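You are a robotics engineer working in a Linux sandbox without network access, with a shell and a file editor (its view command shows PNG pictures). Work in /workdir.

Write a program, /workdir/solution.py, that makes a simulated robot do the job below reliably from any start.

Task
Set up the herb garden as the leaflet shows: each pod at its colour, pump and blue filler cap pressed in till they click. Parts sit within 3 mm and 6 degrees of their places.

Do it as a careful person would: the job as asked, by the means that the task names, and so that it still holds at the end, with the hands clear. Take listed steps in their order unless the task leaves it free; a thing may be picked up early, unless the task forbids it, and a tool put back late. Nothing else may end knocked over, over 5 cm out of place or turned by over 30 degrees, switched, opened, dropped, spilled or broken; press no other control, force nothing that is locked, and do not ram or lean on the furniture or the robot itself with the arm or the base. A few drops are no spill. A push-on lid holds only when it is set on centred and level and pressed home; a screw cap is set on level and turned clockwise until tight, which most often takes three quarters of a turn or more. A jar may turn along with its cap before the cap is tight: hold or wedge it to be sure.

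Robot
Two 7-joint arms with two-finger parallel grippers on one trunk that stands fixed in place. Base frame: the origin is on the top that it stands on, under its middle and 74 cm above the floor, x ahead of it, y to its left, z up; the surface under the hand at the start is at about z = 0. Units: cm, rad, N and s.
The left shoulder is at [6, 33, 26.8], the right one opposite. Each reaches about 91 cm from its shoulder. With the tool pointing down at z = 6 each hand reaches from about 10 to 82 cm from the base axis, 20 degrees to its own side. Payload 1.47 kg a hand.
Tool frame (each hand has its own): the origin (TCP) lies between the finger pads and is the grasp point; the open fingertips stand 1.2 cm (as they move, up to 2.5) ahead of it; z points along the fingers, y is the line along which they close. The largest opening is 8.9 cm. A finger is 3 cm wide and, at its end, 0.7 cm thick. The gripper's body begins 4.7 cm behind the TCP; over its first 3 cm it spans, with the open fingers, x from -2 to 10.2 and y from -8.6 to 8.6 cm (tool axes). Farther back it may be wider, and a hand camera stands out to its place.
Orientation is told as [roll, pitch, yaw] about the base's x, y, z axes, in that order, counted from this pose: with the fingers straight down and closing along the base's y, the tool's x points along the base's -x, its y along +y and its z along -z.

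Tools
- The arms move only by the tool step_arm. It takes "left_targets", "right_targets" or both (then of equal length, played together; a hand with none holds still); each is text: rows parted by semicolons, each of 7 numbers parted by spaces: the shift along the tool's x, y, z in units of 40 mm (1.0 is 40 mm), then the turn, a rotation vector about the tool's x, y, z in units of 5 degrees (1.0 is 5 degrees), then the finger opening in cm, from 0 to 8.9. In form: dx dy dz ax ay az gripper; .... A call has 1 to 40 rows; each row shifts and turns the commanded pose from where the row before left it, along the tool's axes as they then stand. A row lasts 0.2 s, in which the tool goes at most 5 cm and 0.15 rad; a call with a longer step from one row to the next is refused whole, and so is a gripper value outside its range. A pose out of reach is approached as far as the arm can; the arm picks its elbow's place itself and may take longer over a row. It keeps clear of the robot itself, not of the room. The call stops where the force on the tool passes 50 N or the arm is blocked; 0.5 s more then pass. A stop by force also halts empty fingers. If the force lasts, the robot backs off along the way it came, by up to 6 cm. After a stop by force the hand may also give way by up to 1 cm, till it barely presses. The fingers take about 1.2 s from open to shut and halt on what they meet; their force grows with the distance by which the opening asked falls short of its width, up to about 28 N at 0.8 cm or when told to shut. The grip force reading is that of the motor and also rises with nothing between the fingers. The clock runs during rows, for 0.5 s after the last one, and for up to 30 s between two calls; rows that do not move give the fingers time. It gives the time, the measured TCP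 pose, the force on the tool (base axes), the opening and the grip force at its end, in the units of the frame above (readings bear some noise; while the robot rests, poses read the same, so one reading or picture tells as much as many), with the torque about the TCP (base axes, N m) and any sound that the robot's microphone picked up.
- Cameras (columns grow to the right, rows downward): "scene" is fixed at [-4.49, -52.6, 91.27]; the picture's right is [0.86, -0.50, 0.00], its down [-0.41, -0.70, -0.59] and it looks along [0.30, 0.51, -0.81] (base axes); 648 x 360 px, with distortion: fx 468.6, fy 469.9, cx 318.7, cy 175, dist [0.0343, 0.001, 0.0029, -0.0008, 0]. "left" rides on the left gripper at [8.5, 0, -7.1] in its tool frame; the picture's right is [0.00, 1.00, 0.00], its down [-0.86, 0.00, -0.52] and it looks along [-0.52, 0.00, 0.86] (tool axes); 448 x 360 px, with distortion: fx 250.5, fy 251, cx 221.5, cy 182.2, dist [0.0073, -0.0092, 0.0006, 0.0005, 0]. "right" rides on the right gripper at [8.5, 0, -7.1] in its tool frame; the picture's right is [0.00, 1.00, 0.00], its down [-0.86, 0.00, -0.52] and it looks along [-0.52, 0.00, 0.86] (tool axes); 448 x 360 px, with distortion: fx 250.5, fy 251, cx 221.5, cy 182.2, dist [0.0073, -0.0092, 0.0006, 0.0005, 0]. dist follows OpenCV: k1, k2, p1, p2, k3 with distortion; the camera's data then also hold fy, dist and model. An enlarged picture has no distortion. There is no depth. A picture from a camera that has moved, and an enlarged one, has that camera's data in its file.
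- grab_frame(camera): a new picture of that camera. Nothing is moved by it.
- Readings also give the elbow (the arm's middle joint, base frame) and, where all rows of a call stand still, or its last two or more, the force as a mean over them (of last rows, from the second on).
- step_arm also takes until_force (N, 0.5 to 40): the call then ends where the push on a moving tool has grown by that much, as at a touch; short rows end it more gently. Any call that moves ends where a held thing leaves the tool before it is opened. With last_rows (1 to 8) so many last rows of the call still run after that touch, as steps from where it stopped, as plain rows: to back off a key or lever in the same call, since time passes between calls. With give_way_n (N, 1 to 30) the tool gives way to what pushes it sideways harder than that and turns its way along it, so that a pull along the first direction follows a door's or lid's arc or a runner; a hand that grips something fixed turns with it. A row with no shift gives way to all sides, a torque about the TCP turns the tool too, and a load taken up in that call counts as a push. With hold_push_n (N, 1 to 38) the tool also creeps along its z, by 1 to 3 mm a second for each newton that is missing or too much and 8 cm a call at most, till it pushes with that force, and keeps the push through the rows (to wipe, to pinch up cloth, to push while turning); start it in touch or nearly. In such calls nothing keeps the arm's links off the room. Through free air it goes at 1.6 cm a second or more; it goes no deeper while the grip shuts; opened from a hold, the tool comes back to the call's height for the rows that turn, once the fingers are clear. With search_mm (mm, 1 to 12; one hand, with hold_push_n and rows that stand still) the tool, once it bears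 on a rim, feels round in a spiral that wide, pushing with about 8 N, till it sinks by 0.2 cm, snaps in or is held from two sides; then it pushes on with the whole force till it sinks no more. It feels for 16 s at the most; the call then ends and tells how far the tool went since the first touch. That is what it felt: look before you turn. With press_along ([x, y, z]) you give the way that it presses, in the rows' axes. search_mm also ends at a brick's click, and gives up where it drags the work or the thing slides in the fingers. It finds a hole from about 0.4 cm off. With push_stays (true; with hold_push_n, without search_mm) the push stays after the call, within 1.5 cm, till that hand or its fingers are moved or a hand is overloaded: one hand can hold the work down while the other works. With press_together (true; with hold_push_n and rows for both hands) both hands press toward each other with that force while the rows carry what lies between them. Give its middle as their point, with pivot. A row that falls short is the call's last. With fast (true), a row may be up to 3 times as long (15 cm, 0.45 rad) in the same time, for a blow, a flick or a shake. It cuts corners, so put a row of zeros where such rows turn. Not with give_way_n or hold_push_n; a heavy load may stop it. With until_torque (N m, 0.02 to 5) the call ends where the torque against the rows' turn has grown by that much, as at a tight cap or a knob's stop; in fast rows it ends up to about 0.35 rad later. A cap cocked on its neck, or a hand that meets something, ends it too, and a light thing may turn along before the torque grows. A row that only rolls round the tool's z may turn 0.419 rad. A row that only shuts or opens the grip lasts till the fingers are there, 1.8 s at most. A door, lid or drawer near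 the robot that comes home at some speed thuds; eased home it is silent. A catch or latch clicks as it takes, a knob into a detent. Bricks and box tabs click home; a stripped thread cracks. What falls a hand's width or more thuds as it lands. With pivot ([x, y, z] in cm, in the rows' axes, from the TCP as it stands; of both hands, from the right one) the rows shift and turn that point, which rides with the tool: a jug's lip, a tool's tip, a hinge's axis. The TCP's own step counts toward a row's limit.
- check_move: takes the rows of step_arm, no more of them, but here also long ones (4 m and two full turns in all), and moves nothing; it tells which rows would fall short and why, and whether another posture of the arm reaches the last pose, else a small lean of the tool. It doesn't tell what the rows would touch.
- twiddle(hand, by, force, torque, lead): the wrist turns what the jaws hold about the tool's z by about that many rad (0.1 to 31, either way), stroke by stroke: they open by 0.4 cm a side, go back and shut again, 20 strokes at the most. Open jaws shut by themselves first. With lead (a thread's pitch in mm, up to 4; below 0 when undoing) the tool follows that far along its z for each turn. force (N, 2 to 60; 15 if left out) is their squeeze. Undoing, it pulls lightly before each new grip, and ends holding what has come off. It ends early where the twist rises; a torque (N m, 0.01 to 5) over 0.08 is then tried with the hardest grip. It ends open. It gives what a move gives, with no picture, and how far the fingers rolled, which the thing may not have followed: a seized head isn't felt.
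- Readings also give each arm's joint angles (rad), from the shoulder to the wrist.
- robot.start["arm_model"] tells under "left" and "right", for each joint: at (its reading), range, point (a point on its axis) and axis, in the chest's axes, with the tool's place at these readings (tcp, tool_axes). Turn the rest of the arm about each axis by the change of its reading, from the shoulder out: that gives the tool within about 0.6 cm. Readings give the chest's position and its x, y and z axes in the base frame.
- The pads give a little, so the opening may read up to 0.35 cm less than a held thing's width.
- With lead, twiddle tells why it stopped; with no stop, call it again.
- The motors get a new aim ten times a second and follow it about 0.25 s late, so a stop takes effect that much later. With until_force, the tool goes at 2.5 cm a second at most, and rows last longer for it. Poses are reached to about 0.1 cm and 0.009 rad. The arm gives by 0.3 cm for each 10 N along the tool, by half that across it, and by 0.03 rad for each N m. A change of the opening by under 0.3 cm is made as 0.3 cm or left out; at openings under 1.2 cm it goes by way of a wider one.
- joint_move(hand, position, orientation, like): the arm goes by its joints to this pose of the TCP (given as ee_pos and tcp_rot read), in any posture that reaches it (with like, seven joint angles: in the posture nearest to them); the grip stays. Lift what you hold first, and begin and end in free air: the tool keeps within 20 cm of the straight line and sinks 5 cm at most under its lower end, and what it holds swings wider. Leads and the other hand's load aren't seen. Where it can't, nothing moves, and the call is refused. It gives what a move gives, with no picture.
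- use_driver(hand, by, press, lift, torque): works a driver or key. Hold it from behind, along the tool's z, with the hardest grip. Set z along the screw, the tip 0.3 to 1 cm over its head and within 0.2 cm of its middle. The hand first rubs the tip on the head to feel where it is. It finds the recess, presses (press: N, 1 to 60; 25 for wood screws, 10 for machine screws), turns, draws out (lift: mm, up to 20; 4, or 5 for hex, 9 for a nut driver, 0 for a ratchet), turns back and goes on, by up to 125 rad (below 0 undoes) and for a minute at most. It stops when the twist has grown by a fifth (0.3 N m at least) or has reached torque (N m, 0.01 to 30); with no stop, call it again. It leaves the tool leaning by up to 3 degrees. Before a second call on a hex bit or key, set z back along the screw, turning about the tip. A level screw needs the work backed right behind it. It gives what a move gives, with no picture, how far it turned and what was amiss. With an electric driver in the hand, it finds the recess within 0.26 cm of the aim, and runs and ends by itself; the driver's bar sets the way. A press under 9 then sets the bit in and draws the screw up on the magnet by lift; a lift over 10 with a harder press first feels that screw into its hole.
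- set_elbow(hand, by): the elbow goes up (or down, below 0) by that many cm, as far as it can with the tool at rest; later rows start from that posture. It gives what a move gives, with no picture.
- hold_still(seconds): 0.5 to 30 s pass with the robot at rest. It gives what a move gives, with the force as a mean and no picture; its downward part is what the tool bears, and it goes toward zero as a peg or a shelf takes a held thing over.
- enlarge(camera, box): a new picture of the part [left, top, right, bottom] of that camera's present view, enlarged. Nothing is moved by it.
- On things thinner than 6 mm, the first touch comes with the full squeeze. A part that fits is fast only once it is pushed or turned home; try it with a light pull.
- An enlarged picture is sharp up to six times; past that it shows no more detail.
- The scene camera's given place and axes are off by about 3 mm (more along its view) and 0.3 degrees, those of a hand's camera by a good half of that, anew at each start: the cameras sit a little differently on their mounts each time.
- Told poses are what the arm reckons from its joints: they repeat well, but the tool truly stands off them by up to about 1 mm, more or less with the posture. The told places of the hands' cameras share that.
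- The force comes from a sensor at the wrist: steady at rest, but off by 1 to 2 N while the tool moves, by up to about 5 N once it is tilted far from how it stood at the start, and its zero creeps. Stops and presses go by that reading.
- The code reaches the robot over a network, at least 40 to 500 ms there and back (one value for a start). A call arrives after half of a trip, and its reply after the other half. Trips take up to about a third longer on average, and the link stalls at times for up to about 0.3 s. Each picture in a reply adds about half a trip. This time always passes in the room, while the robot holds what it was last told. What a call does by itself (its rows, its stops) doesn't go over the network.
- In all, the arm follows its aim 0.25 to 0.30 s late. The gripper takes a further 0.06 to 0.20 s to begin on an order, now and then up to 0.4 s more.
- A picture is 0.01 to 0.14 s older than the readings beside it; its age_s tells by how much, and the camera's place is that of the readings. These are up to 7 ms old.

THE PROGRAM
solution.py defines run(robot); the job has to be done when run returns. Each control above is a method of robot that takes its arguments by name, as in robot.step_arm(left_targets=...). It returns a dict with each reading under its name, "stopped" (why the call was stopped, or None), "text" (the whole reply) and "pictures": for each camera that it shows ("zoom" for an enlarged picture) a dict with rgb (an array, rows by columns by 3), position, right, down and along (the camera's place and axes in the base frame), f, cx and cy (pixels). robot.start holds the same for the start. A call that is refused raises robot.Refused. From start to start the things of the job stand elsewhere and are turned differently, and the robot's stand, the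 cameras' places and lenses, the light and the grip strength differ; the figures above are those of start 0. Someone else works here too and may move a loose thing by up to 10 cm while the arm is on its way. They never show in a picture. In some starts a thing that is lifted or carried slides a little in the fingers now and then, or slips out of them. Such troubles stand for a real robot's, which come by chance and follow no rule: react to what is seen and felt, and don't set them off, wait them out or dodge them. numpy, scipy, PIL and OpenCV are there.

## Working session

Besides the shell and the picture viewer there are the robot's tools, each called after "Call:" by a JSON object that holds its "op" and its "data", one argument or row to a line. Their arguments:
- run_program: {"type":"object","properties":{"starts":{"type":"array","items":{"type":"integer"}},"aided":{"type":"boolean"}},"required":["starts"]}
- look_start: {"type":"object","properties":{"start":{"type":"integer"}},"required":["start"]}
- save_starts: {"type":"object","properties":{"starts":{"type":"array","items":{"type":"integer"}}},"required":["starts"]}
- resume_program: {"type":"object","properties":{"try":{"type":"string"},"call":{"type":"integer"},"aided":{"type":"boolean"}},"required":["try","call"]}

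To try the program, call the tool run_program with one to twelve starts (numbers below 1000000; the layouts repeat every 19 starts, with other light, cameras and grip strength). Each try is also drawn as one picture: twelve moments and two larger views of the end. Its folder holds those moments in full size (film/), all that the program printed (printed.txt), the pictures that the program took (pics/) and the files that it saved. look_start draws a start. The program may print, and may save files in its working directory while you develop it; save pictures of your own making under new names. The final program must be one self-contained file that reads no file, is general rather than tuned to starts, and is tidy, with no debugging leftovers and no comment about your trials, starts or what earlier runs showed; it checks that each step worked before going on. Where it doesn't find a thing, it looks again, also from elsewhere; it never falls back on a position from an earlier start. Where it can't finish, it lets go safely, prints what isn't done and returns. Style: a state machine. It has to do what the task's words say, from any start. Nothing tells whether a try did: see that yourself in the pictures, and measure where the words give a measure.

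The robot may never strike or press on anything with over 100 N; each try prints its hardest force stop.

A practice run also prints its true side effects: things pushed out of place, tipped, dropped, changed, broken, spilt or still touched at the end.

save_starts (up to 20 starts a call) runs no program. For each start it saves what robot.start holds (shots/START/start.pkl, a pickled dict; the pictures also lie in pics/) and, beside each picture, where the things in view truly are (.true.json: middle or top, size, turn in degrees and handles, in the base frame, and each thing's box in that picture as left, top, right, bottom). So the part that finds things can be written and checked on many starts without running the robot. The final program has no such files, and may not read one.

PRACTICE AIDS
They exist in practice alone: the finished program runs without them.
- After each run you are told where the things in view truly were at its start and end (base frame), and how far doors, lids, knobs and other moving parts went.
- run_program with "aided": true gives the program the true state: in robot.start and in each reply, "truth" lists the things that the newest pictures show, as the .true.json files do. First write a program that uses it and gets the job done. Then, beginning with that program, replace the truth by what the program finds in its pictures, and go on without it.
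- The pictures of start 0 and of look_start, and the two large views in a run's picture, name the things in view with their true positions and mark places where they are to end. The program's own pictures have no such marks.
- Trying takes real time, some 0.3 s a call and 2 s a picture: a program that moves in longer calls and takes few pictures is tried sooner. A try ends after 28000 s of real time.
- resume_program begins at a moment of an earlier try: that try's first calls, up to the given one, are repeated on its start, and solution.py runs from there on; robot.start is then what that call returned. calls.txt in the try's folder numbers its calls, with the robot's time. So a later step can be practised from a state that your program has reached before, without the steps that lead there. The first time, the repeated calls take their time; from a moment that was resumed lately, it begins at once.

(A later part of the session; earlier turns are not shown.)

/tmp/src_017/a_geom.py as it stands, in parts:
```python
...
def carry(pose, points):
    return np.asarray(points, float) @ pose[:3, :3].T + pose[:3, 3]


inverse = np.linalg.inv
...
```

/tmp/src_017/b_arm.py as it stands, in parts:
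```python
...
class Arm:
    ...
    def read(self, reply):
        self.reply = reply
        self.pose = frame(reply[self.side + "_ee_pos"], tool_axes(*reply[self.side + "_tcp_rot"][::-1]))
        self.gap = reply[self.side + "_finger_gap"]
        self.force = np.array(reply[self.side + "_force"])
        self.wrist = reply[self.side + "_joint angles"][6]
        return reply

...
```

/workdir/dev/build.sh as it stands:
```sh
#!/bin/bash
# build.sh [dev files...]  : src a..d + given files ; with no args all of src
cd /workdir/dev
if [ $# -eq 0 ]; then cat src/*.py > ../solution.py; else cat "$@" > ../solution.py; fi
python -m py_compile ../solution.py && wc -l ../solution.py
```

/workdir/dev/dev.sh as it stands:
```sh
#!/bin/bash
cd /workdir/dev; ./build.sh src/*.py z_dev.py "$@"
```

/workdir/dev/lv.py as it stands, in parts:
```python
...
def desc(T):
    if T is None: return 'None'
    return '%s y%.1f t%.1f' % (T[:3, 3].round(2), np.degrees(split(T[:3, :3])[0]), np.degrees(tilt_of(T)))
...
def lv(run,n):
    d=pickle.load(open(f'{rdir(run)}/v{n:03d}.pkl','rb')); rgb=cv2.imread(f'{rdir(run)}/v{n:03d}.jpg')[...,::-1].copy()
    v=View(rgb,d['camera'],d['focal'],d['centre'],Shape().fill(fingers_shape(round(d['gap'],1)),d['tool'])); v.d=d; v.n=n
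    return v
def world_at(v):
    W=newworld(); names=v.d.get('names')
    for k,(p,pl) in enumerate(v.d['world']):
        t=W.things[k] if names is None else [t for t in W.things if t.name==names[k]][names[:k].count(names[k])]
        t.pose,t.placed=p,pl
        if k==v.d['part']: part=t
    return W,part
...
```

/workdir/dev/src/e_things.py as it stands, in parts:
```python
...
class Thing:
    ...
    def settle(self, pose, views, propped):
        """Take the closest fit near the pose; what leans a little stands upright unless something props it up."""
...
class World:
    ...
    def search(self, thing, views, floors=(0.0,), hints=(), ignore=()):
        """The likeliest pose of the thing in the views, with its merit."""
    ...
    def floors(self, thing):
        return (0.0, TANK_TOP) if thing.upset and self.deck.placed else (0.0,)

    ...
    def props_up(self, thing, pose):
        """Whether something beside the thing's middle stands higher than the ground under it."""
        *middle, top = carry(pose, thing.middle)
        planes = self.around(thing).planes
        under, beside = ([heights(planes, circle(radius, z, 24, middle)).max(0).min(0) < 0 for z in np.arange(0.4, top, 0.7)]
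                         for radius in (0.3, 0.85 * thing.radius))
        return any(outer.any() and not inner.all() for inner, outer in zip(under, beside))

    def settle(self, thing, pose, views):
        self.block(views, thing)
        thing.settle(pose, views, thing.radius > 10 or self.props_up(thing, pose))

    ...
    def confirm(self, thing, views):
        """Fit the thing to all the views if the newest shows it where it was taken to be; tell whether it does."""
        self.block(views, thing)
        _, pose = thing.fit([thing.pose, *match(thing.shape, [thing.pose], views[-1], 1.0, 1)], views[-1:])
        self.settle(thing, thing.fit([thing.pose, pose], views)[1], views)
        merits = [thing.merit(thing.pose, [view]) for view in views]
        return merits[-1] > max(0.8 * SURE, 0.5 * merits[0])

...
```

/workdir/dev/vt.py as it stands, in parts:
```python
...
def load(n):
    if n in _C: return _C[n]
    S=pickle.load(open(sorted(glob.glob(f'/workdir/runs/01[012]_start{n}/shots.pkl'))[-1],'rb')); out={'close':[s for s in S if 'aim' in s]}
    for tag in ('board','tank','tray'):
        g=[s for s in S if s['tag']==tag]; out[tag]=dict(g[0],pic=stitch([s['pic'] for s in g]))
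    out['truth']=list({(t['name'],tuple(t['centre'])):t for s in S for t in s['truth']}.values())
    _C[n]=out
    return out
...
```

```bash
cd /workdir/dev; cat src/f_plan.py
```

```text
# ---------------------------------------------------------------- finding a way for a hand

HOVER = 7.0
CRUISE = 13.0
SHOULDER = 26.8
FINGER_PLAYS = (1.6, 0.9, 0.55, 0.3)

Grip = collections.namedtuple("Grip", "pose width cost")


class Slipped(Trouble):
    """The hand has lost what it held."""


def cheapest_first(options, quick_cost, slow_cost, count):
    """Costs with their options, in rising order; the slow part of a cost is only worked out where it matters."""
    heap = [(quick_cost(option), False, k, option) for k, option in enumerate(options)]
    heapq.heapify(heap)
    while count and heap and heap[0][0] < np.inf:
        cost, whole, k, option = heapq.heappop(heap)
        if whole:
            count -= 1
            yield cost, option
        else:
            heapq.heappush(heap, (cost + slow_cost(option), True, k, option))


def crowding(obstacles, points):
    """A cost that grows as the points come near the obstacles and is infinite where they touch."""
    gaps = obstacles.distances(points, 1.5)
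    return np.inf if (gaps < 0.08).any() else 0.12 * (1 / gaps - 1 / 1.5).sum()


def drawn_back(pose, distance=HOVER):
    return pose @ frame([0, 0, -distance])


def lifted(pose, skin, height):
    """The pose, raised as far as needed for all of the skin to be above the height."""
    return shifted(pose, UP * max(height - carry(pose, skin)[:, 2].min(), 0))


def grips_on(part):
    """The ways to hold a part as it lies, with the pads level and the fingers from above."""
    point, bite, widths = part.hold
    if part.turns:
        sides = [(k * np.pi / 2, widths[k % 2]) for k in range(4) if k % 2 < len(widths)]
    else:
        level = np.arctan2(part.pose[2, 1], part.pose[2, 0])
        sides = [(level + k * np.pi / 12, widths[0]) for k in range(24)]
    for (yaw, width), pitch in itertools.product(sides, np.radians(np.arange(-135, 136, 15))):
        axes = tool_axes(yaw, pitch)
        _, closing, pointing = part.pose[2, :3] @ axes
        if abs(closing) < 0.45 and pointing < -0.36:
            for across, back in itertools.product((0, -0.35, 0.35, -0.7, 0.7) if pitch else (0,), (0, 0.5, 1) if pitch else (0,)):
                pose = frame(point, axes) @ frame([across, 0, bite * (1 - back) - finger_tip(width)])
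                yield Grip(pose, width, 1.5 * pitch ** 2 + 0.5 * abs(across) + 0.5 * back + closing ** 2)


class Hand(Arm):
    """An arm with its camera, which finds its way among the things on the table."""

    def __init__(self, robot, side, world):
        super().__init__(robot, side)
        self.world, self.eye = world, Eye(self)
        self.load = self.grip = None
        self.failed_at, self.clicked = [], False

    def send(self, rows, **options):
        reply = super().send(rows, **options)
        self.clicked |= any(sound in str(reply.get("heard")) for sound in ("snap", "click"))
        if self.load:
            self.load.pose = self.pose @ inverse(self.grip.pose)
            if self.gap < self.grip.width - 0.6:
                raise Slipped(f"the {self.load.name} slipped out of the fingers")
        return reply

    def skin(self, part=None, grip=None):
        """Points on the hand and on the part that it holds, in the tool's frame."""
        held = [carry(inverse(grip.pose), part.shape.skin)] if part else []
        return np.vstack([hand_skin(6.0 if part else round(self.opening, 1)), *held])

    def strain(self, pose):
        """How awkward a pose is for the arm; those near one at which it has failed count as awkward."""
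        lean, twist = np.arccos(np.clip(-pose[2, 2], -1, 1)), abs(self.twist(pose))
        wrist = carry(pose, [0, 0, -24])
        radius = np.linalg.norm((wrist - self.base)[:2])
        stretch = np.hypot(radius - 7.6, wrist[2] - SHOULDER)
        if lean > 1.2 or radius < 14 or not 11 < stretch < 64:
            return np.inf
        excess = np.maximum([1.2 * (twist - 1.8), (15 - stretch) / 2.5, (stretch - 52) / 5, (20 - radius) / 3,
                             8 * (-1.2 - self.outward * self.bearing(wrist))], 0)
        repeats = sum(distance < 6 and angle < 0.7 for distance, angle in (apart(pose, old) for old in self.failed_at))
        return lean ** 2 + excess @ excess + repeats

    def room(self, pose, width, obstacles):
        """The cost of standing at a pose with the fingers just clear of a part, and their best opening there."""
        costs = [crowding(obstacles, carry(pose, hand_skin(round(width + play, 1)))) for play in FINGER_PLAYS]
        opening = round(width + FINGER_PLAYS[np.argmin(costs)], 1)
        if min(costs) == np.inf or any(crowding(obstacles, carry(drawn_back(pose, distance), hand_skin(opening))) == np.inf
                                       for distance in (HOVER / 3, HOVER)):
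            return np.inf, opening
        return min(costs), opening

    def make_room(self, pose, width):
        """Choose the opening that suits a pose; tell whether there is room for the fingers there."""
        cost, self.opening = self.room(pose, width, self.world.obstacles())
        return cost < np.inf

    def route(self, start, goal, skin, obstacles):
        """A way straight up, across at the lowest height that is clear, and straight down."""
        levels = (29,) if self.world.leaflet.pose is None else (CRUISE, 17, 22, 29) if self.load else (17, 22, 29)
        for height in levels:
            first = lifted(start, skin, height)
            across = [lifted(pose, skin, height) for pose in self.swing(first, lifted(goal, skin, height))]
            if not any(len(obstacles.distances(carry(pose, skin) + leeway, 1.2)) for pose in across for leeway in circle(2.5, 0, 4)):
                break
        return [first, *across]

    def way_to(self, goal):
        return self.route(self.pose, goal, self.skin(self.load, self.grip), self.world.obstacles(self.load))

    def travel(self, goal):
        first, *across = self.way_to(goal)
        self.go([first, first, *across, across[-1], across[-1], goal], 3.5)

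    def park(self):
        position = np.array([24, 52 * self.outward, 33])
        goal = frame(position, tool_axes(self.bearing(position) + np.pi - 1.5 * self.outward))
        if apart(self.pose, goal)[0] > 3:
            self.travel(goal)

    def look_at(self, point, distance, yaw=None, slant=0.0, but=None):
        """Bring the camera over a point, with a clear sight of it: at about this distance, yaw and slant."""
        obstacles, others, mount = self.world.obstacles(self.load), self.world.around(but, self.load), self.eye.mount
        if not self.load:
            self.opening = OPEN
        views = []
        for farther, heading, pitch in itertools.product((0, 6, 12), np.arange(16) * np.pi / 8, (0.54, 0.27, 0, -0.3)):
            pose = frame(point, tool_axes(heading + (yaw or 0), pitch)) @ frame(-carry(mount, [0, 0, distance + farther]))
            turning = 0.15 * apart(pose, self.pose)[1] if yaw is None else 4 * abs(wrap(heading))
            views.append(Target(pose, farther / 10 + turning + (3 if yaw is None else 12) * abs(0.54 - slant - pitch)))

        def hindrance(view):
            hidden = others.hides(point + circle(1.5, 1, 8), carry(view.pose, mount[:3, 3]), 0)
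            return np.inf if len(obstacles.distances(carry(view.pose, self.skin(self.load, self.grip)), 2)) else 3 * hidden.mean()

        for _, view in cheapest_first(views, lambda view: view.cost + self.strain(view.pose), hindrance, 12):
            if self.reaches([*self.way_to(view.pose), view.pose]):
                return self.travel(view.pose)
        raise Trouble(f"the {self.side} hand cannot bring its camera there")

    def rests_for(self, part, attitude):
        """Free places for the part, dearer the harder it is to take it from there and bring it upright to its seat."""
        obstacles, targets = self.world.around(part), []
        regrips = [frame(part.hold[0], tool_axes(k * np.pi / 2, pitch)) @ frame([0, 0, -2.5])
                   for k in range(4) for pitch in ((-0.8, 0.8) if attitude == "lying" else (0,))]
        for pose, cost in self.world.free_rests(part, attitude, self.base):
            level = [pose @ regrip for regrip in regrips if abs((pose @ regrip)[2, 1]) < 0.2]
            for effort, _ in cheapest_first(level, self.strain, lambda tool: crowding(obstacles, carry(tool, hand_skin(6.0))), 1):
                targets.append(Target(pose, cost + effort))
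        return targets

    def good_targets(self, part, grip, targets, count):
        """The targets at which the part can be let go from this grip, with their costs, the best first."""
        obstacles = self.world.obstacles(part)

        def room(target):
            around = Shape().fill(obstacles).fill(part.shape, target.pose)
            return self.room(target.pose @ grip.pose, grip.width, around)[0]

        def ease(target):
            release = target.pose @ grip.pose
            above_table = (hand_skin(round(grip.width, 1)) @ release[2, :3]).min() + release[2, 3] > 0
            return target.cost + self.strain(release) if above_table else np.inf

        return cheapest_first(targets, ease, room, count)

    def way_to_release(self, start, part, grip, target):
        release = target.pose @ grip.pose
        return [*self.route(start, release, self.skin(part, grip), self.world.obstacles(part)), release, drawn_back(release)]

    def good_grips(self, part, targets, most_pitch):
        """The grips for which there is room both where the part is and at a target, with those targets, the best first."""
        obstacles, choices = self.world.obstacles(), []
        grips = [grip for grip in grips_on(part) if -grip.pose[2, 2] >= np.cos(most_pitch)]
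        for cost, grip in cheapest_first(grips, lambda grip: grip.cost + self.strain(part.pose @ grip.pose),
                                         lambda grip: self.room(part.pose @ grip.pose, grip.width, obstacles)[0], 80):
            if all(apart(grip.pose, other.pose)[1] > 0.1 for _, other, _ in choices):
                choices += [(cost + more, grip, target) for more, target in self.good_targets(part, grip, targets, 2)]
            if len(choices) >= 16:
                break
        return [choice[1:] for choice in sorted(choices, key=lambda choice: choice[0])]

    def reachable_grip(self, part, choices):
        for grip, target in choices:
            pose = part.pose @ grip.pose
            if self.reaches([*self.way_to(drawn_back(pose)), drawn_back(pose), pose, *self.way_to_release(pose, part, grip, target)]):
                return grip
        return None

    def plan_target(self, targets):
        """The best target that the arm reaches with what it holds, or None."""
        targets = [Target(pose, cost + 0.2 * apart(pose, self.load.pose)[1]) for pose, cost in targets]
        return next((target for _, target in self.good_targets(self.load, self.grip, targets, 12)
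                     if self.reaches(self.way_to_release(self.pose, self.load, self.grip, target))), None)

    def take(self, part, grip):
        """Close the fingers on the part; they bring it to their middle."""
        self.opening = 0.0
        self.send(self.rest(2))
        if abs(self.gap - grip.width) > 0.45:
            raise Trouble(f"the fingers missed the {part.name}")
        held = inverse(self.pose) @ part.pose
        held[1, 3] -= carry(held, part.hold[0])[1]
        self.load, self.grip = part, grip._replace(pose=inverse(held))

    def measure_grip(self, view):
        """See how the part sits in the fingers, in which it may have slid or swung; tell whether it could be seen."""
        part, closing = self.load, self.pose[:3, 1]
        held = self.pose @ inverse(self.grip.pose)
        self.world.block([view], part)
        pivot, level = carry(held, part.hold[0]), unit(np.cross(UP, closing))
        axes = np.array([level, closing, np.cross(level, closing)]).T
        stiff, loose, fits = (0.003,) * 3, (0.03, 0.04 if part.turns else 0.1, 0.03), []
        for slide, swing, play in [(0, 0, stiff), *itertools.product((0, 0.4, 0.8, -0.4), (0, -0.5, 0.5), [loose])]:
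            guess = frame(pivot + slide * axes[:, 2], turn(closing * swing / part.radius)) @ frame(-pivot) @ held
            pose = refine(part.shape, guess, [view], (0.07, 0.04, 0.2, *play), axes)
            _, bearing, _, hits = edge_offsets(part.shape, pose, view, 0.05)
            telling = np.maximum(1 - (bearing @ closing) ** 2, 0.1)
            moved, swung = apart(pose @ frame(part.hold[0]), held @ frame(part.hold[0]))
            likelihood = (0.88 if slide or swing else 1) - 0.1 * moved - 0.1 * swung * part.radius
            fits.append((likelihood * (hits @ telling) / (telling.sum() + 2), pose))
        score, pose = best(fits)
        if score > LIKELY:
            part.pose, self.grip = pose, self.grip._replace(pose=inverse(pose) @ self.pose)
        return score > LIKELY

    def push(self, *forces, **options):
        """Press down with one force after the other till something clicks, then ease off."""
        down = (-self.pose[2, :3]).tolist()
        for force in forces:
            if not self.clicked:
                self.send(self.rest(8), hold_push_n=force, press_along=down, **options)
        self.send(self.rest(8), hold_push_n=2, press_along=down)

    def let_go(self):
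        """Open the fingers no wider than there is room for, and draw them back."""
        _, opening = self.room(self.pose, self.grip.width, self.world.obstacles())
        self.load = None
        self.set_opening(max(opening, self.gap + 0.4))
        self.go([self.pose, drawn_back(self.pose)], 1.5)
```

```bash
cd /workdir/dev; cat src/g_job.py
```

```text
# ---------------------------------------------------------------- the job

MOST_FAILURES = 12
TRIES_PER_GRIP = 3
FIRST_LOOKS = (("right", 28, -24, -0.5), ("left", 33, 34, 0.5), ("left", 36, 4, 0.0))
MORE_LOOKS = (("right", 36, -6, -1.2), ("left", 38, 44, 1.4), ("right", 32, -38, -1.4), ("right", 22, -18, 2.5),
              ("left", 24, 22, -2.5), ("left", 50, 28, 2.0), ("right", 50, -28, -2.0))


class GardenMoved(Trouble):
    """The tank is not where it was last seen."""


class State(enum.Enum):
    SURVEY, CHOOSE, INSPECT, APPROACH, PICK, AIM, ALIGN, INSERT, PRESS, CHECK, SET_ASIDE, RECOVER, FINISH, END = range(14)


class Step:
    """A line of the leaflet: one of the parts goes to its seat on the base."""

    def __init__(self, parts, base, seat, depth, drops=(0.0,), snug=False, clicks=0.0, aside=(0, 0, 0), sag=0.0):
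        """depth: how far the part goes in. drops: from how high it may be let go. snug: it takes a second look from
        close by to get it in. clicks: the height at which it is pressed, if it has to be. aside: where it is held,
        off its seat, for the camera to see the base. sag: by how much (rad) its own weight makes it lean."""
        self.parts, self.base, self.seat, self.depth, self.drops = parts, base, seat, depth, drops
        self.snug, self.clicks, self.aside, self.sag = snug, clicks, np.array(aside), sag
        self.name, self.part, self.failures = f"{parts[0].name} on the {base.name}", parts[0], 0
        self.jammed = self.done = False

    def goal(self):
        return upright(carry(self.base.pose, self.seat), split(self.base.pose[:3, :3])[0])

    def mouth(self):
        """The part of the base by which the aim is taken."""
        return carry(self.goal(), grid((-2.5, 2.5), (-2.5, 2.5), self.depth) - 0.7 * self.aside)

    def targets(self):
        count = self.part.turns or 24
        return [Target(self.goal() @ upright(UP * drop, k * 2 * np.pi / count), 2 * drop)
                for k in range(count) for drop in self.drops]

    def errors(self, pose):
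        """How far a pose of the part is from the seat: sideways, upward, and in its angle."""
        off = inverse(self.goal()) @ pose
        yaw = wrap(split(off[:3, :3])[0] * self.part.turns) / max(self.part.turns, 1)
        x, y, z = carry(off, self.part.middle * UP) - self.part.middle * UP
        return np.hypot(x, y), z, np.hypot(tilt_of(off), yaw)

    def seats(self, pose):
        sideways, height, angle = self.errors(pose)
        return sideways < 0.3 + 12 * self.sag and abs(height) < 0.4 and angle < 0.1 + self.sag


def leaflet_steps(world):
    tank, deck = world.tank, world.deck
    return [Step([world.pump], tank, SEAT, 0.8, snug=True, clicks=PUMP_TOP),
            Step([deck], tank, (0, 0, TANK_TOP), 0.7, snug=True, aside=(0, -9, 0)),
            *(Step([pod], deck, (*hole, DECK_TOP - BASKET), BASKET, (0, 0.3, 0.6)) for pod, hole in zip(world.pods, HOLES.values())),
            *(Step(world.cones, pod, (0, 0, 0.4), 3.9, (0.7, 1.0, 1.3)) for pod in world.pods),
            *(Step(world.domes, pod, (0, 0, FLANGE_TOP), 1.35, (0, 0.3)) for pod in world.pods),
            Step([world.cap], deck, (*FILLER, DECK_TOP - PLUG), PLUG, snug=True, clicks=CAP_TOP),
            Step([world.post], tank, (0, SOCKET_Y, TANK_TOP - TENON), TENON, snug=True, sag=0.02),
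            Step([world.hood], world.post, (0, 0, POST_LENGTH - TENON), TENON, snug=True, sag=0.04)]


class Job:
    """The state machine. Each state is a method that checks its own work and names the next state."""

    def __init__(self, robot):
        self.robot = robot
        self.world = World([np.array(robot.start["arm_model"][side]["point"][0]) for side in ("left", "right")])
        self.hands = {side: Hand(robot, side, self.world) for side in ("left", "right")}
        self.hand = self.hands["right"]
        self.steps = leaflet_steps(self.world)
        self.step = self.steps[0]
        self.views, self.to_seat, self.tries = [], False, 0
        self.trouble = self.grip = self.placing = self.picked_at = None

    def run(self):
        state = State.SURVEY
        while state is not State.END:
            try:
                state = getattr(self, state.name.lower())()
            except (Trouble, self.robot.Refused) as trouble:
                print(f"{self.step.name}: {trouble}")
                self.trouble = trouble
                self.step.failures += 1
                if state is State.FINISH:
                    state = State.END
                else:
                    state = State.RECOVER if self.step.failures < 2 * MOST_FAILURES else State.FINISH
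        undone = [step.name for step in self.steps if not step.done]
        print("Not done: " + "; ".join(undone) if undone else "The herb garden is set up.")

    def use(self, side):
        """Work with the hand on this side; the other one gets out of the way."""
        if self.hands[side] is not self.hand:
            self.hand.park()
            self.hand = self.hands[side]
        return self.hand

    def look_out(self, side, x, y, yaw):
        hand = self.use(side)
        hand.look_at(np.array([x, y, 0.0]), 48, yaw)
        return hand.eye.wide_view()

    def survey(self):
        """Find what is missing: first near where it was, then all over the table, then from further places."""
        world, part, views = self.world, self.step.part, []
        wanted = [world.tank, part] if world.overviews else world.things
        rounds = [FIRST_LOOKS, *([look] for look in MORE_LOOKS)]
        if part.lost_at:
            rounds.insert(0, [(self.hand.side, *part.lost_at[-1][:2], None)])
        for looks in rounds:
            views += [self.look_out(*look) for look in looks]
            world.take_stock(views[-len(looks):])
            if all(thing.pose is not None for thing in wanted):
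                return State.CHOOSE
        world.find_missing(views, LIKELY)
        if world.tank.pose is None or part.pose is None:
            part.failures += 1
            raise Trouble("it is nowhere to be seen")
        return State.CHOOSE

    def choose(self):
        """Take up the first line of the leaflet that is not done."""
        step = next((step for step in self.steps if not step.done), None)
        if step is None or step.failures >= MOST_FAILURES:
            return State.FINISH
        if step is not self.step:
            for hand in self.hands.values():
                hand.failed_at, hand.clicked = [], False
        self.step = step
        step.part = min((part for part in step.parts if not part.placed), key=lambda part: part.failures)
        if step.part.pose is None or self.world.tank.pose is None:
            return State.SURVEY
        self.use("left" if step.part.centre()[1] > 0 else "right")
        return State.INSPECT

    def inspect(self):
        """Look closely at the part from above and, if it does not stand upright, also at a slant."""
        hand, world, step, part = self.hand, self.world, self.step, self.step.part
        hand.look_at(part.centre(), 18 + 1.4 * part.radius, but=part)
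        self.views = [hand.eye.close_view(part.box(), 2.5)]
        jammed, step.jammed = step.jammed, False
        if not jammed and step.errors(part.pose)[0] < 1.5 and self.sits(self.views[0]):
            return State.CHOOSE if step.done else State.PRESS
        self.make_sure(world.find(part, self.views))
        if tilt_of(part.pose) > 0.15:
            hand.look_at(part.centre(), 18 + 1.4 * part.radius, slant=0.54, but=part)
            self.views.append(hand.eye.close_view(part.box(), 2.5))
            self.make_sure(world.find(part, self.views))
        return State.APPROACH

    def make_sure(self, seen):
        if not seen:
            self.hand.failed_at.append(self.hand.pose)
            self.step.part.lose()
            raise Trouble("it is not where it was")

    def plan(self):
        """Choose the hand and the grip: straight for the seat if that can be done, else by way of a free place."""
        step, part = self.step, self.step.part
        sides = [side for side, hand in self.hands.items() if np.linalg.norm(part.centre() - hand.base) < 75]
        sides.sort(key=lambda side: side != self.hand.side)
        for attitude, side in itertools.product(("seated", "upright", "lying"), sides):
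            self.to_seat = attitude == "seated"
            targets = step.targets() if self.to_seat else self.hands[side].rests_for(part, attitude)
            most_pitch = np.pi if attitude == "lying" else 0.35 if self.to_seat and step.clicks else 1.2
            choices = self.hands[side].good_grips(part, targets, most_pitch)
            self.grip = choices and self.use(side).reachable_grip(part, choices)
            if self.grip:
                return
        part.failures += 1
        raise Trouble("neither hand can get at it")

    def approach(self):
        """Hover over the part and make sure of its place from this second side."""
        world, part = self.world, self.step.part
        self.plan()
        hand, planned = self.hand, part.pose
        hand.make_room(planned @ self.grip.pose, self.grip.width)
        hand.travel(drawn_back(planned @ self.grip.pose))
        self.views.append(hand.eye.close_view(part.box(), 1.5))
        self.make_sure(world.confirm(part, self.views))
        if not part.turns:
            part.pose = part.turned(part.pose, turn_between(planned[:3, 2], part.pose[:3, 2]) @ planned[:3, :3] @ part.pose[:3, :3].T)
        for shorter in (0, 0.15, 0.3):
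            grip = self.grip._replace(pose=drawn_back(self.grip.pose, shorter))
            if apart(planned, part.pose)[1] < 0.2 and shorter < part.hold[1] and hand.make_room(part.pose @ grip.pose, grip.width):
                self.grip = grip
                return State.PICK
        if len(self.views) > 4:
            raise Trouble("there is no room for the fingers")
        return State.APPROACH

    def pick(self):
        hand, part = self.hand, self.step.part
        pose, self.picked_at = part.pose @ self.grip.pose, part.pose
        hand.failed_at.append(pose)
        hand.go([drawn_back(pose)])
        hand.feel_way(pose)
        hand.take(part, self.grip)
        hand.failed_at.pop()
        part.upset, self.tries = True, 0
        hand.go([shifted(hand.pose, 3 * UP)], 1.0)
        return State.AIM if self.to_seat else State.SET_ASIDE

    def aim(self):
        """Hold the part over its seat and see both at once."""
        hand, world, step, part = self.hand, self.world, self.step, self.step.part
        self.tries += 1
        target = hand.plan_target(step.targets())
        if target is None or self.tries > TRIES_PER_GRIP:
            return State.SET_ASIDE
        held = lifted(target.pose @ frame(step.aside), part.shape.skin, max(CRUISE, step.goal()[2, 3] + step.depth + 4))
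        hand.travel(held @ hand.grip.pose @ frame([-1.5, 0, 0]))
        anchor = world.garden()[1]
        if not world.follow_garden(hand.eye.close_view(anchor.box(), 1.0), anchor):
            raise GardenMoved("the garden is not where it was")
        hand.measure_grip(hand.eye.close_view(part.box(), 1.0))
        target = hand.plan_target(step.targets())
        if target is None:
            return State.SET_ASIDE
        self.placing = inverse(step.goal()) @ target.pose
        release = self.release()
        hand.go(hand.swing(hand.pose, frame([*release[:2, 3], hand.pose[2, 3]], release[:3, :3])))
        return State.ALIGN if step.snug else State.INSERT

    def release(self):
        return self.step.goal() @ self.placing @ self.hand.grip.pose

    def align(self):
        """See the part and its seat once more, from just above it."""
        hand, step = self.hand, self.step
        hand.feel_way(shifted(self.release(), UP * (step.depth + 1.8) + 0.2 * step.goal()[:3, :3] @ step.aside))
        view = hand.eye.close_view(np.vstack([carry(step.part.pose, step.part.hold[0] + circle(2, 0, 4)), step.mouth()]), 1.0)
        hand.measure_grip(view)
        self.world.adjust_garden(view, step.base)
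        return State.INSERT

    def insert(self):
        """Lower the part until it bears; feel for the way in if it stops short, and press home what clicks."""
        hand, step, part = self.hand, self.step, self.step.part
        release, drop = self.release(), self.placing[2, 3]
        hand.feel_way(shifted(release, UP * (step.depth - drop + 0.7)))
        hand.follow([shifted(release, -0.4 * UP * (drop < 0.1))], 0.3, until_force=TOUCH)
        slack = drop + 0.25 + 0.2 * step.depth
        if step.errors(part.pose)[1] > slack:
            hand.push(10, search_mm=4 + 100 * step.sag)
        if step.errors(part.pose)[1] > slack and not hand.clicked:
            raise Trouble("it does not go in")
        if step.clicks and not hand.clicked:
            hand.push(16, 28)
        dragged = levelled(part.pose) @ inverse(step.goal() @ self.placing)
        self.world.move_garden(step.base, dragged @ step.base.pose if step.snug else step.base.pose)
        part.pose = step.goal()
        hand.let_go()
        return State.CHECK

    def sits(self, view):
        step = self.step
        clicked = bool(step.clicks) and any(hand.clicked for hand in self.hands.values())
        self.world.adjust_garden(view, self.world.garden()[1])
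        pose = self.world.find_seated(step.part, step.goal(), view)
        if not clicked and (pose is None or not step.seats(pose)):
            return False
        step.part.pose = step.goal()
        step.part.placed = step.done = clicked or not step.clicks
        return True

    def check(self):
        """See that the part sits at its place."""
        step, part = self.step, self.step.part
        if not self.sits(self.hand.eye.close_view(part.box(), 1.5)):
            raise Trouble("it does not sit right")
        return State.CHOOSE if step.done else State.PRESS

    def press(self):
        """Press the part home with the fingertips."""
        hand, step, part = self.hand, self.step, self.step.part
        obstacles, top = self.world.obstacles(part), carry(step.goal(), UP * step.clicks)
        poses = [frame(top, tool_axes(yaw)) @ frame([0, 0, -finger_tip(1.3)]) for yaw in np.arange(24) * np.pi / 12]
        poses = cheapest_first(poses, hand.strain, lambda pose: crowding(obstacles, carry(pose, hand_skin(1.3))), 8)
        pose = next((pose for _, pose in poses if hand.reaches([*hand.way_to(pose), pose])), None)
        step.jammed = True
        if pose is None:
            raise Trouble("the fingers cannot get at it to press it")
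        hand.set_opening(1.3)
        hand.travel(drawn_back(pose))
        hand.feel_way(drawn_back(pose, 1.0))
        hand.follow([drawn_back(pose, -0.5)], 0.3, until_force=TOUCH)
        if hand.pose[2, 3] < pose[2, 3] + 0.55:
            hand.push(30, 38)
        hand.go([drawn_back(pose)], 1.0)
        if not hand.clicked:
            raise Trouble("it has not clicked")
        return State.CHECK

    def set_aside(self):
        """Stand the part on a free place, or else put it back, so that it can be gripped anew."""
        hand, part = self.hand, self.step.part
        target = (hand.plan_target(hand.rests_for(part, "upright")) or hand.plan_target(hand.rests_for(part, "lying"))
                  or Target(self.picked_at, 0))
        hand.travel(shifted(target.pose @ hand.grip.pose, 5 * UP))
        hand.measure_grip(hand.eye.close_view(part.box(), 1.0))
        release = target.pose @ hand.grip.pose
        hand.follow([shifted(release, 4 * UP), shifted(release, -0.4 * UP)], 0.4, until_force=TOUCH)
        if hand.pose[2, 3] > release[2, 3] + 1.5:
            raise Trouble("something is in the way where it was to be set down")
        hand.let_go()
        self.step.failures += 1
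        return State.CHOOSE

    def recover(self):
        """Get the hand clear after a trouble, and take up the work from what is known."""
        hand, step = self.hand, self.step
        if isinstance(self.trouble, Slipped):
            hand.load.lose()
            hand.load = None
        if not hand.load and hand.opening < hand.gap - 0.2:
            hand.set_opening(hand.gap + 0.6)
        if lifted(hand.pose, hand.skin(hand.load, hand.grip), CRUISE)[2, 3] > hand.pose[2, 3] + 1 or step.base is self.world.post:
            hand.follow([shifted(hand.pose, 4 * UP) if hand.load else drawn_back(hand.pose)], 1.0)
        if isinstance(self.trouble, GardenMoved):
            hand.look_at(self.world.tank.centre(), 42, but=self.world.tank)
            self.world.find_garden(hand.eye.wide_view())
        if hand.load:
            return State.AIM if self.to_seat and step.failures < MOST_FAILURES else State.SET_ASIDE
        return State.CHOOSE

    def finish(self):
        """Leave the hand empty and clear of the work."""
        hand = self.hand
        if hand.load:
            hand.follow([shifted(hand.pose, -UP * hand.pose[2, 3])], 0.4, until_force=TOUCH)
            hand.let_go()
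        hand.park()
        return State.END


def run(robot):
    Job(robot).run()
```

```bash
cd /workdir/dev; cat z_dev.py lv.py ed.py; cat /tmp/s2.py
```

```text
# ---------------------------------------------------------------- DEV ONLY
import pickle, time, traceback
np.set_printoptions(precision=2, suppress=True, linewidth=200)
_LOG = open('log.txt', 'w'); _N = [0, 0]; _T0 = time.time(); _JOB = []
def log(*a):
    print(*a, file=_LOG, flush=True)
def desc(T):
    if T is None: return 'None'
    return '%s y%.1f t%.1f' % (T[:3, 3].round(2), np.degrees(split(T[:3, :3])[0]), np.degrees(tilt_of(T)))
def _truth(thing):
    tr = _N[2] if len(_N) > 2 else None
    if not tr or thing.pose is None: return ''
    key = thing.name.split()[0]
    c = [t for t in tr if key in t['name'] and (key != 'pod')]
    if not c: return ''
    off = {'tank': [0, 1.2, 3.6], 'hood': [0, -4.3, 1.45]}.get(key)
    mid = carry(thing.pose, off) if off else thing.centre()
    t = min(c, key=lambda t: np.linalg.norm(mid - t['centre']))
    return ' TRUE d%s yaw %s tilt %s' % ((mid - t['centre']).round(2), t['yaw'], t['tilt'])
class _Robot:
    def __init__(self, robot): self.r = robot; self.start = robot.start; self.Refused = robot.Refused
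    def __getattr__(self, name):
        f = getattr(self.r, name)
        def call(**kw):
            _N[0] += 1
            try: r = f(**kw)
            except self.Refused as e:
                log('   #%d %s REFUSED %s' % (_N[0], name, str(e)[:200])); raise
            if r.get('truth') and name == 'enlarge': _N[2:] = [r['truth']]
            if name == 'check_move' and 'fall short' in r['text']: log('   #%d check: %s' % (_N[0], r['text'][:130].replace('\n', ' ')))
            if name == 'step_arm':
                side = 'left' if 'left_targets' in kw else 'right'; o = {k: v for k, v in kw.items() if 'targets' not in k and k != 'press_along'}
                extra = {k: v for k, v in r.items() if not k.startswith(('left_', 'right_', 'left joints', 'right joints', 'chest')) and k not in ('text', 'pictures', 'truth', 'clock', 'stopped', 'stops so far')}
                self.after = 3 if 'hold_push_n' in o else self.__dict__.get('after', 0) - 1
                if r['stopped'] or self.after > 0 or extra:
                    log('   #%d t%.0f %s %s F%s gap %s %s | %s %s' % (_N[0], r['clock'], o, np.array(r[side + '_ee_pos']), np.array(r[side + '_force']), r[side + '_finger_gap'], 'STOP' if r['stopped'] else '', str(r['stopped'] or '').split('): ')[-1][:60].replace('the force on the tool changed by as much as was asked; the c', 'touch'), str({k: v for k, v in extra.items() if not k.startswith('stopped')})[:200] if extra else ''))
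            return r
        return call
def _wrap(cls, name, after):
    f = getattr(cls, name)
    def g(self, *a, **k):
        r = f(self, *a, **k); after(self, r, *a, **k); return r
    setattr(cls, name, g)
def _state(name):
    f = getattr(Job, name)
    def g(self):
        n0, t0 = _N[0], time.process_time(); _F0 = self.hand.force
        if name == 'choose': _dump(self)
        if name != 'choose': log('%s [%s] %s call %d  real %.0f' % (name.upper(), self.step.name, self.hand.side, n0, time.time() - _T0))
        try: r = f(self)
        except Trouble as e:
            log('  !! TROUBLE', type(e).__name__, e); raise
        except Exception:
            log(traceback.format_exc()); raise
        if time.process_time() - t0 > 6: log('  cpu %.0f' % (time.process_time() - t0))
        p = self.step.part
        if name == 'survey':
            for t in self.world.things: log('    ', t.name, desc(t.pose))
        if name in ('inspect', 'approach'): log('  part', desc(p.pose), _truth(p))
        if name == 'approach':
            T = p.pose @ self.grip.pose
            log('  grip to_seat', self.to_seat, 'pitch %.0f lean %.0f twist %.2f open %.1f' % (np.degrees(np.arccos(-np.clip(self.grip.pose[2, 2], -1, 1))), np.degrees(np.arccos(-np.clip(T[2, 2], -1, 1))), self.hand.twist(T), self.hand.opening), carry(inverse(self.grip.pose), p.hold[0]))
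        if name == 'pick': log('  gap', self.hand.gap, 'F before', _F0, 'after', self.hand.force)
        if name in ('aim', 'align'): log('  tank', desc(self.world.tank.pose), _truth(self.world.tank), '| part', _truth(p))
        return r
    setattr(Job, name, g)
for _s in State:
    if _s is not State.END: _state(_s.name.lower())
def _saved(self, view, *a, **k):
    _N[1] += 1; view.n = _N[1]
    cv2.imwrite('v%03d.jpg' % _N[1], view.rgb[..., ::-1], [cv2.IMWRITE_JPEG_QUALITY, 97])
    w = _JOB[0].world
    pickle.dump(dict(camera=view.camera, focal=view.focal, centre=view.centre, tool=self.arm.pose, gap=self.arm.gap, side=self.arm.side, call=_N[0], truth=_N[2] if len(_N) > 2 else None,
                     world=[(t.pose, t.placed) for t in w.things], names=[t.name for t in w.things], part=w.things.index(_JOB[0].step.part)), open('v%03d.pkl' % _N[1], 'wb'))
_wrap(Eye, 'close_view', _saved); _wrap(Eye, 'wide_view', _saved)
_wrap(Eye, 'take_bearings', lambda s, r, v: log('  mount', (s.mount - s.told_mount)[:3, 3], np.degrees(turn_vector(s.mount[:3, :3] @ s.told_mount[:3, :3].T))))
_wrap(World, 'search', lambda s, r, t, views, *a, **k: log('  search v%d %s %.2f' % (views[-1].n, t.name, r[0])))
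def _change(a, b): return '%s %s' % (b[:3, 3] - a[:3, 3], np.degrees(turn_vector(b[:3, :3] @ a[:3, :3].T)).round(1))
_adjust = World.adjust_garden
def adjust_garden(self, view, an):
    a = an.pose; _adjust(self, view, an)
    log('  adjust v%d %s rate %.2f' % (view.n, an.name, rate(an.shape, an.pose, [view])[0]), _change(a, an.pose), _truth(self.tank))
World.adjust_garden = adjust_garden
_confirm, _follow, _measure, _letgo, _seats = World.confirm, World.follow_garden, Hand.measure_grip, Hand.let_go, Step.seats
def confirm(self, thing, views):
    a = thing.pose; r = _confirm(self, thing, views)
    log('  confirm v%d %s %s merit %.2f' % (views[-1].n, thing.name, r, thing.merit(thing.pose, views[-1:])), _change(a, thing.pose), _truth(thing)); return r
def follow_garden(self, view, anchor):
    a = anchor.pose; r = _follow(self, view, anchor)
    log('  follow v%d %s %s merit %.2f' % (view.n, anchor.name, r, anchor.merit(anchor.pose, [view])), _change(a, anchor.pose)); return r
def measure_grip(self, view):
    a = inverse(self.grip.pose); r = _measure(self, view)
    log('  in hand v%d %s merit %.2f' % (view.n, r, self.load.merit(self.load.pose, [view])), _change(a, inverse(self.grip.pose))); return r
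def let_go(self):
    log('  let go: errors', np.array(_JOB[0].step.errors(self.pose @ inverse(self.grip.pose))), 'F', self.force); return _letgo(self)
def seats(self, pose):
    e = np.array(self.errors(pose))
    if e[0] < 2: log('  seats?', e)
    return _seats(self, pose)
_wrap(World, 'find_seated', lambda s, r, t, seat, v: log('  seated v%d merit' % v.n, None if r is None else round(t.merit(r, [v]), 2), _truth(t)))
World.confirm, World.follow_garden, Hand.measure_grip, Hand.let_go, Step.seats = confirm, follow_garden, measure_grip, let_go, seats
_TA = ('pose', 'lost_at', 'failures', 'placed', 'upset'); _SA = ('failures', 'jammed', 'done')
def _dump(job):
    st = {k: v for k, v in job.robot.start.items() if k not in ('pictures', 'truth')}
    st['pictures'] = {c: {k: (v.shape if k == 'rgb' else v) for k, v in p.items()} for c, p in job.robot.start['pictures'].items()}
    pickle.dump(dict(start=st, things=[{a: getattr(t, a) for a in _TA} for t in job.world.things], steps=[{a: getattr(s, a) for a in _SA} for s in job.steps],
                     hands={s: (h.eye.mount, h.eye.gains, h.opening) for s, h in job.hands.items()}, side=job.hand.side, step=job.steps.index(job.step),
                     overviews=[(getattr(v, 'folder', None), v.n) for v in job.world.overviews], n=_N[:2]), open('job_%d.pkl' % _N[0], 'wb'))
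def _resume(robot):
    import os
    path = open('/workdir/dev/resume.txt').read().strip(); d = pickle.load(open(path, 'rb')); r = _Robot(robot); r.start = d['start']
    for p in r.start['pictures'].values(): p['rgb'] = np.zeros(p['rgb'], np.uint8)
    job = Job(r); _JOB.append(job); _N[:2] = d['n']; reply = r.hold_still(seconds=0.5)
    for t, a in zip(job.world.things + job.steps, d['things'] + d['steps']): t.__dict__.update(a)
    for s, h in job.hands.items(): h.eye.mount, h.eye.gains, h.opening = d['hands'][s]; h.read(reply)
    job.hand, job.step = job.hands[d['side']], job.steps[d['step']]
    for folder, n in d['overviews']:
        folder = folder or os.path.dirname(path); m = pickle.load(open('%s/v%03d.pkl' % (folder, n), 'rb'))
        v = View(cv2.imread('%s/v%03d.jpg' % (folder, n))[..., ::-1].copy(), m['camera'], m['focal'], m['centre'], Shape().fill(fingers_shape(round(m['gap'], 1)), m['tool']))
        v.n, v.folder = n, folder; job.world.overviews.append(v)
    survey = job.survey
    def first():
        del job.survey; return State.CHOOSE
    job.survey = first
    return job
def run(robot):
    if robot.start.get('clock', 1) > 0.5: job = _resume(robot)
    else: job = Job(_Robot(robot)); _JOB.append(job)
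    job.run(); log('END real %.0f calls %d' % (time.time() - _T0, _N[0]))
# load saved dev views
import sys,pickle,time,glob
exec(''.join(open(f).read() for f in sorted(glob.glob('/workdir/dev/src/*.py'))))
np.set_printoptions(precision=2,suppress=True,linewidth=200)
def desc(T):
    if T is None: return 'None'
    return '%s y%.1f t%.1f' % (T[:3, 3].round(2), np.degrees(split(T[:3, :3])[0]), np.degrees(tilt_of(T)))
def rdir(run): return sorted(glob.glob(f'/workdir/runs/{run}'))[-1]
def newworld(): return World([np.array([6,33.,0]),np.array([6,-33.,0])])
def lv(run,n):
    d=pickle.load(open(f'{rdir(run)}/v{n:03d}.pkl','rb')); rgb=cv2.imread(f'{rdir(run)}/v{n:03d}.jpg')[...,::-1].copy()
    v=View(rgb,d['camera'],d['focal'],d['centre'],Shape().fill(fingers_shape(round(d['gap'],1)),d['tool'])); v.d=d; v.n=n
    return v
def world_at(v):
    W=newworld(); names=v.d.get('names')
    for k,(p,pl) in enumerate(v.d['world']):
        t=W.things[k] if names is None else [t for t in W.things if t.name==names[k]][names[:k].count(names[k])]
        t.pose,t.placed=p,pl
        if k==v.d['part']: part=t
    return W,part
def overlay(view, items, k=1.5, label='', gamma=0.8):
    im=cv2.resize((255*(view.rgb/255.)**gamma).astype(np.uint8),None,fx=k,fy=k,interpolation=cv2.INTER_CUBIC)
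    for shape,pose in items:
        if pose is None: continue
        pts,_,off,w=edge_offsets(shape,pose,view,0.06)
        if not len(pts): continue
        for (u,v),ww in zip((view.project(pts)[0]+0.5)*k-0.5,w):
            cv2.circle(im,(int(round(u*16)),int(round(v*16))),20,(0,255,0) if ww>0.4 else (255,0,0),-1,cv2.LINE_AA,4)
    cv2.putText(im,label,(3,16),0,0.55,(255,255,0),2)
    return im
def mont(ims,cols=3,out='/tmp/a.png'):
    h=max(i.shape[0] for i in ims); w=max(i.shape[1] for i in ims); M=np.zeros((h*((len(ims)+cols-1)//cols),w*cols,3),np.uint8)
    for k,i in enumerate(ims): M[h*(k//cols):h*(k//cols)+i.shape[0],w*(k%cols):w*(k%cols)+i.shape[1]]=i
    cv2.imwrite(out,M[...,::-1])
def tune(build,params,cases,rounds=3,step=0.08,spread=0.03):
    P=dict(params)
    def score(P):
        sh=build(**P); tot=[]
        for p0,views,doubt,axes in cases:
            F=refine(sh,p0,views,doubt,axes,(0.25,0.15,0.08,0.04))
            w=np.concatenate([edge_offsets(sh,F,v,spread)[3] for v in views]); tot.append(w.mean() if len(w) else 0)
        return np.mean(tot)
    best=score(P); first=best
    for r in range(rounds):
        for k in P:
            for sg in (1,-1):
                moved=False
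                while True:
                    Q=dict(P); Q[k]=round(P[k]+sg*step,3); s=score(Q)
                    if s>best+1e-4: P,best,moved=Q,s,True
                    else: break
                if moved: break
        step/=2
    print(build.__name__,len(cases),'%.3f->%.3f'%(first,best),P,flush=True); return P
def crop(v,items,point,half,size=480,label=''):
    u,d=v.project(np.array(point,float)); h=half*v.focal/d; k=size/(2*h); im=overlay(v,items,k,'')
    im=cv2.copyMakeBorder(im,size,size,size,size,0); c=((u+.5)*k).astype(int)+size; c=np.clip(c,size//2,np.array(im.shape[1::-1])-size//2)
    im=im[c[1]-size//2:c[1]+size//2,c[0]-size//2:c[0]+size//2].copy(); cv2.putText(im,label,(3,16),0,0.55,(255,255,0),2); return im
def sub(f,*pairs):
    p='/workdir/dev/'+(f if '/' in f or f.startswith('z_') else 'src/'+f); s=open(p).read()
    for a,b in zip(pairs[::2],pairs[1::2]):
        assert s.count(a)==1,(f,s.count(a),a[:80]); s=s.replace(a,b)
    open(p,'w').write(s)
def between(f,a,b,new):
    p='/workdir/dev/src/'+f; s=open(p).read(); i=s.index(a); j=s.index(b,i) if b else len(s)
    open(p,'w').write(s[:i]+new+s[j:])
exec(open('/workdir/dev/lv.py').read())
import re
stat={}
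for r in sorted(glob.glob('/workdir/runs/'+sys.argv[1])):
    run=r.split('/')[-1]
    for n,ok in re.findall(r'confirm v(\d+) [a-z ]+ (True|False)',open(r+'/log.txt').read()):
        if len(sys.argv)>2 and not re.search("confirm v%s %s"%(n,sys.argv[2]),open(r+"/log.txt").read()): continue
        n=int(n); V=[lv(run,n-1),lv(run,n)]; W,p=world_at(V[0]); p.upset=True; t0=time.time()
        sc,pose=W.search(p,V[:1],W.floors(p),[p.pose]); W.settle(p,pose,V[:1]); t1=np.degrees(tilt_of(p.pose)); r=W.confirm(p,V); t2=np.degrees(tilt_of(p.pose))
        m=[p.merit(p.pose,[v]) for v in V]; k=p.name.split()[-1]
        if not r or ok=='False' or (max(t1,t2)>3 and k!='pump') or abs(t1-t2)>6 or sc<.4 or m[1]<.35 or m[1]<.65*m[0]: print(run[1:3],run[9:],n,k,ok,r,'%.2f'%sc,np.array(m),'t%.0f t%.0f'%(t1,t2),flush=True)
        stat.setdefault(k,[]).append([sc,*m,time.time()-t0])
for k,a in stat.items(): print(k,len(a),np.median(a,0),np.min(a,0))
```

```bash
cd /workdir/dev; sed -i 's/r=W.confirm(p,V)/rr=W.confirm(p,V)/; s/if not r or ok/if not rr or ok/; s/n,k,ok,r,/n,k,ok,rr,/' /tmp/s2.py
cat > /tmp/d1.py <<'E'
exec(open('/workdir/dev/lv.py').read())
for run,ns in (('015_start0',(56,61)),('017_start23',(69,74,79))):
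    for n in ns:
        V=[lv(run,n-1),lv(run,n)]; W,p=world_at(V[0])
        sc,pose=W.search(p,V[:1],W.floors(p),[p.pose]); print(run,n,'%.2f'%sc,desc(pose),W.props_up(p,pose), 'board',carry(inverse(W.pod_board.pose),pose[:3,3]), 'radius %.2f'%p.radius)
        W.settle(p,pose,V[:1]); print('   settle',desc(p.pose)); W.confirm(p,V); print('   confirm',desc(p.pose),W.props_up(p,p.pose))
E
OMP_NUM_THREADS=1 python /tmp/d1.py; python - <<'E'
import json,glob
for s in (0,23,4):
    for f in sorted(glob.glob(f'/workdir/shots/{s}/pics/*.true.json'))[:3]:
        d=json.load(open(f))
        for t in (d if isinstance(d,list) else d.get('things',d)):
            if 'dome' in str(t.get('name')): print(s,f[-20:],{k:t[k] for k in t if k in('name','centre','tilt')})
E
```

```text
015_start0 56 0.79 [ 14.51 -10.9    0.42] y9.9 t2.2 True board [-12.38 -12.71   0.39] radius 2.48
   settle [ 14.55 -10.92   0.23] y16.6 t0.0
   confirm [ 14.91 -11.02   0.28] y-151.8 t12.9 True
015_start0 61 0.78 [ 16.5  -38.02   0.33] y1.7 t3.2 True board [14.58 -9.16  0.36] radius 2.48
   settle [ 16.45 -37.96   0.23] y-70.3 t0.0
   confirm [ 16.48 -37.46   0.49] y23.6 t16.9 True
017_start23 69 0.73 [ 19.57 -40.89   0.45] y116.3 t3.7 True board [ 13.5  -11.17   0.45] radius 2.48
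   settle [ 19.63 -40.81   0.41] y96.4 t0.0
   confirm [ 19.83 -40.46   0.45] y-37.0 t15.2 True
017_start23 74 0.76 [ 17.9  -14.16   0.49] y-138.8 t9.8 True board [-13.27 -11.92   0.47] radius 2.48
   settle [ 17.6  -14.     0.11] y5.8 t0.0
   confirm [ 18.01 -14.18   0.44] y-100.1 t14.7 True
017_start23 79 0.76 [ 17.25 -24.83   0.38] y75.9 t5.0 True board [ -2.63 -12.94   0.37] radius 2.48
   settle [ 17.34 -24.74   0.2 ] y-1.1 t0.0
   confirm [ 17.75 -24.73   0.38] y1.3 t14.0 True
0 s/000_left.true.json {'name': 'sprouting dome', 'centre': [14.6, -10.9, 2.0], 'tilt': 16}
0 s/000_left.true.json {'name': 'sprouting dome', 'centre': [19.0, -24.2, 2.3], 'tilt': 0}
0 s/000_left.true.json {'name': 'sprouting dome', 'centre': [18.7, -29.8, 2.3], 'tilt': 0}
0 /000_right.true.json {'name': 'sprouting dome', 'centre': [14.6, -10.9, 2.0], 'tilt': 16}
0 /000_right.true.json {'name': 'sprouting dome', 'centre': [19.0, -24.2, 2.3], 'tilt': 0}
0 /000_right.true.json {'name': 'sprouting dome', 'centre': [18.7, -29.8, 2.3], 'tilt': 0}
0 /000_scene.true.json {'name': 'sprouting dome', 'centre': [14.6, -10.9, 2.0], 'tilt': 16}
0 /000_scene.true.json {'name': 'sprouting dome', 'centre': [19.0, -24.2, 2.3], 'tilt': 0}
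0 /000_scene.true.json {'name': 'sprouting dome', 'centre': [18.7, -29.8, 2.3], 'tilt': 0}
4 s/000_left.true.json {'name': 'sprouting dome', 'centre': [17.6, -14.1, 1.9], 'tilt': 14}
4 s/000_left.true.json {'name': 'sprouting dome', 'centre': [17.3, -24.7, 1.9], 'tilt': 16}
4 s/000_left.true.json {'name': 'sprouting dome', 'centre': [31.8, -38.6, 2.3], 'tilt': 0}
4 s/000_left.true.json {'name': 'sprouting dome', 'centre': [19.6, -40.7, 2.0], 'tilt': 17}
4 /000_right.true.json {'name': 'sprouting dome', 'centre': [17.6, -14.1, 1.9], 'tilt': 14}
4 /000_right.true.json {'name': 'sprouting dome', 'centre': [17.3, -24.7, 1.9], 'tilt': 16}
4 /000_right.true.json {'name': 'sprouting dome', 'centre': [31.8, -38.6, 2.3], 'tilt': 0}
4 /000_right.true.json {'name': 'sprouting dome', 'centre': [19.6, -40.7, 2.0], 'tilt': 17}
4 /000_scene.true.json {'name': 'sprouting dome', 'centre': [17.6, -14.1, 1.9], 'tilt': 14}
4 /000_scene.true.json {'name': 'sprouting dome', 'centre': [17.3, -24.7, 1.9], 'tilt': 16}
4 /000_scene.true.json {'name': 'sprouting dome', 'centre': [31.8, -38.6, 2.3], 'tilt': 0}
4 /000_scene.true.json {'name': 'sprouting dome', 'centre': [19.6, -40.7, 2.0], 'tilt': 17}
```

```bash
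cd /workdir/dev; ./dev.sh; cp -r src /tmp/src_018
```

```text
1904 ../solution.py
```

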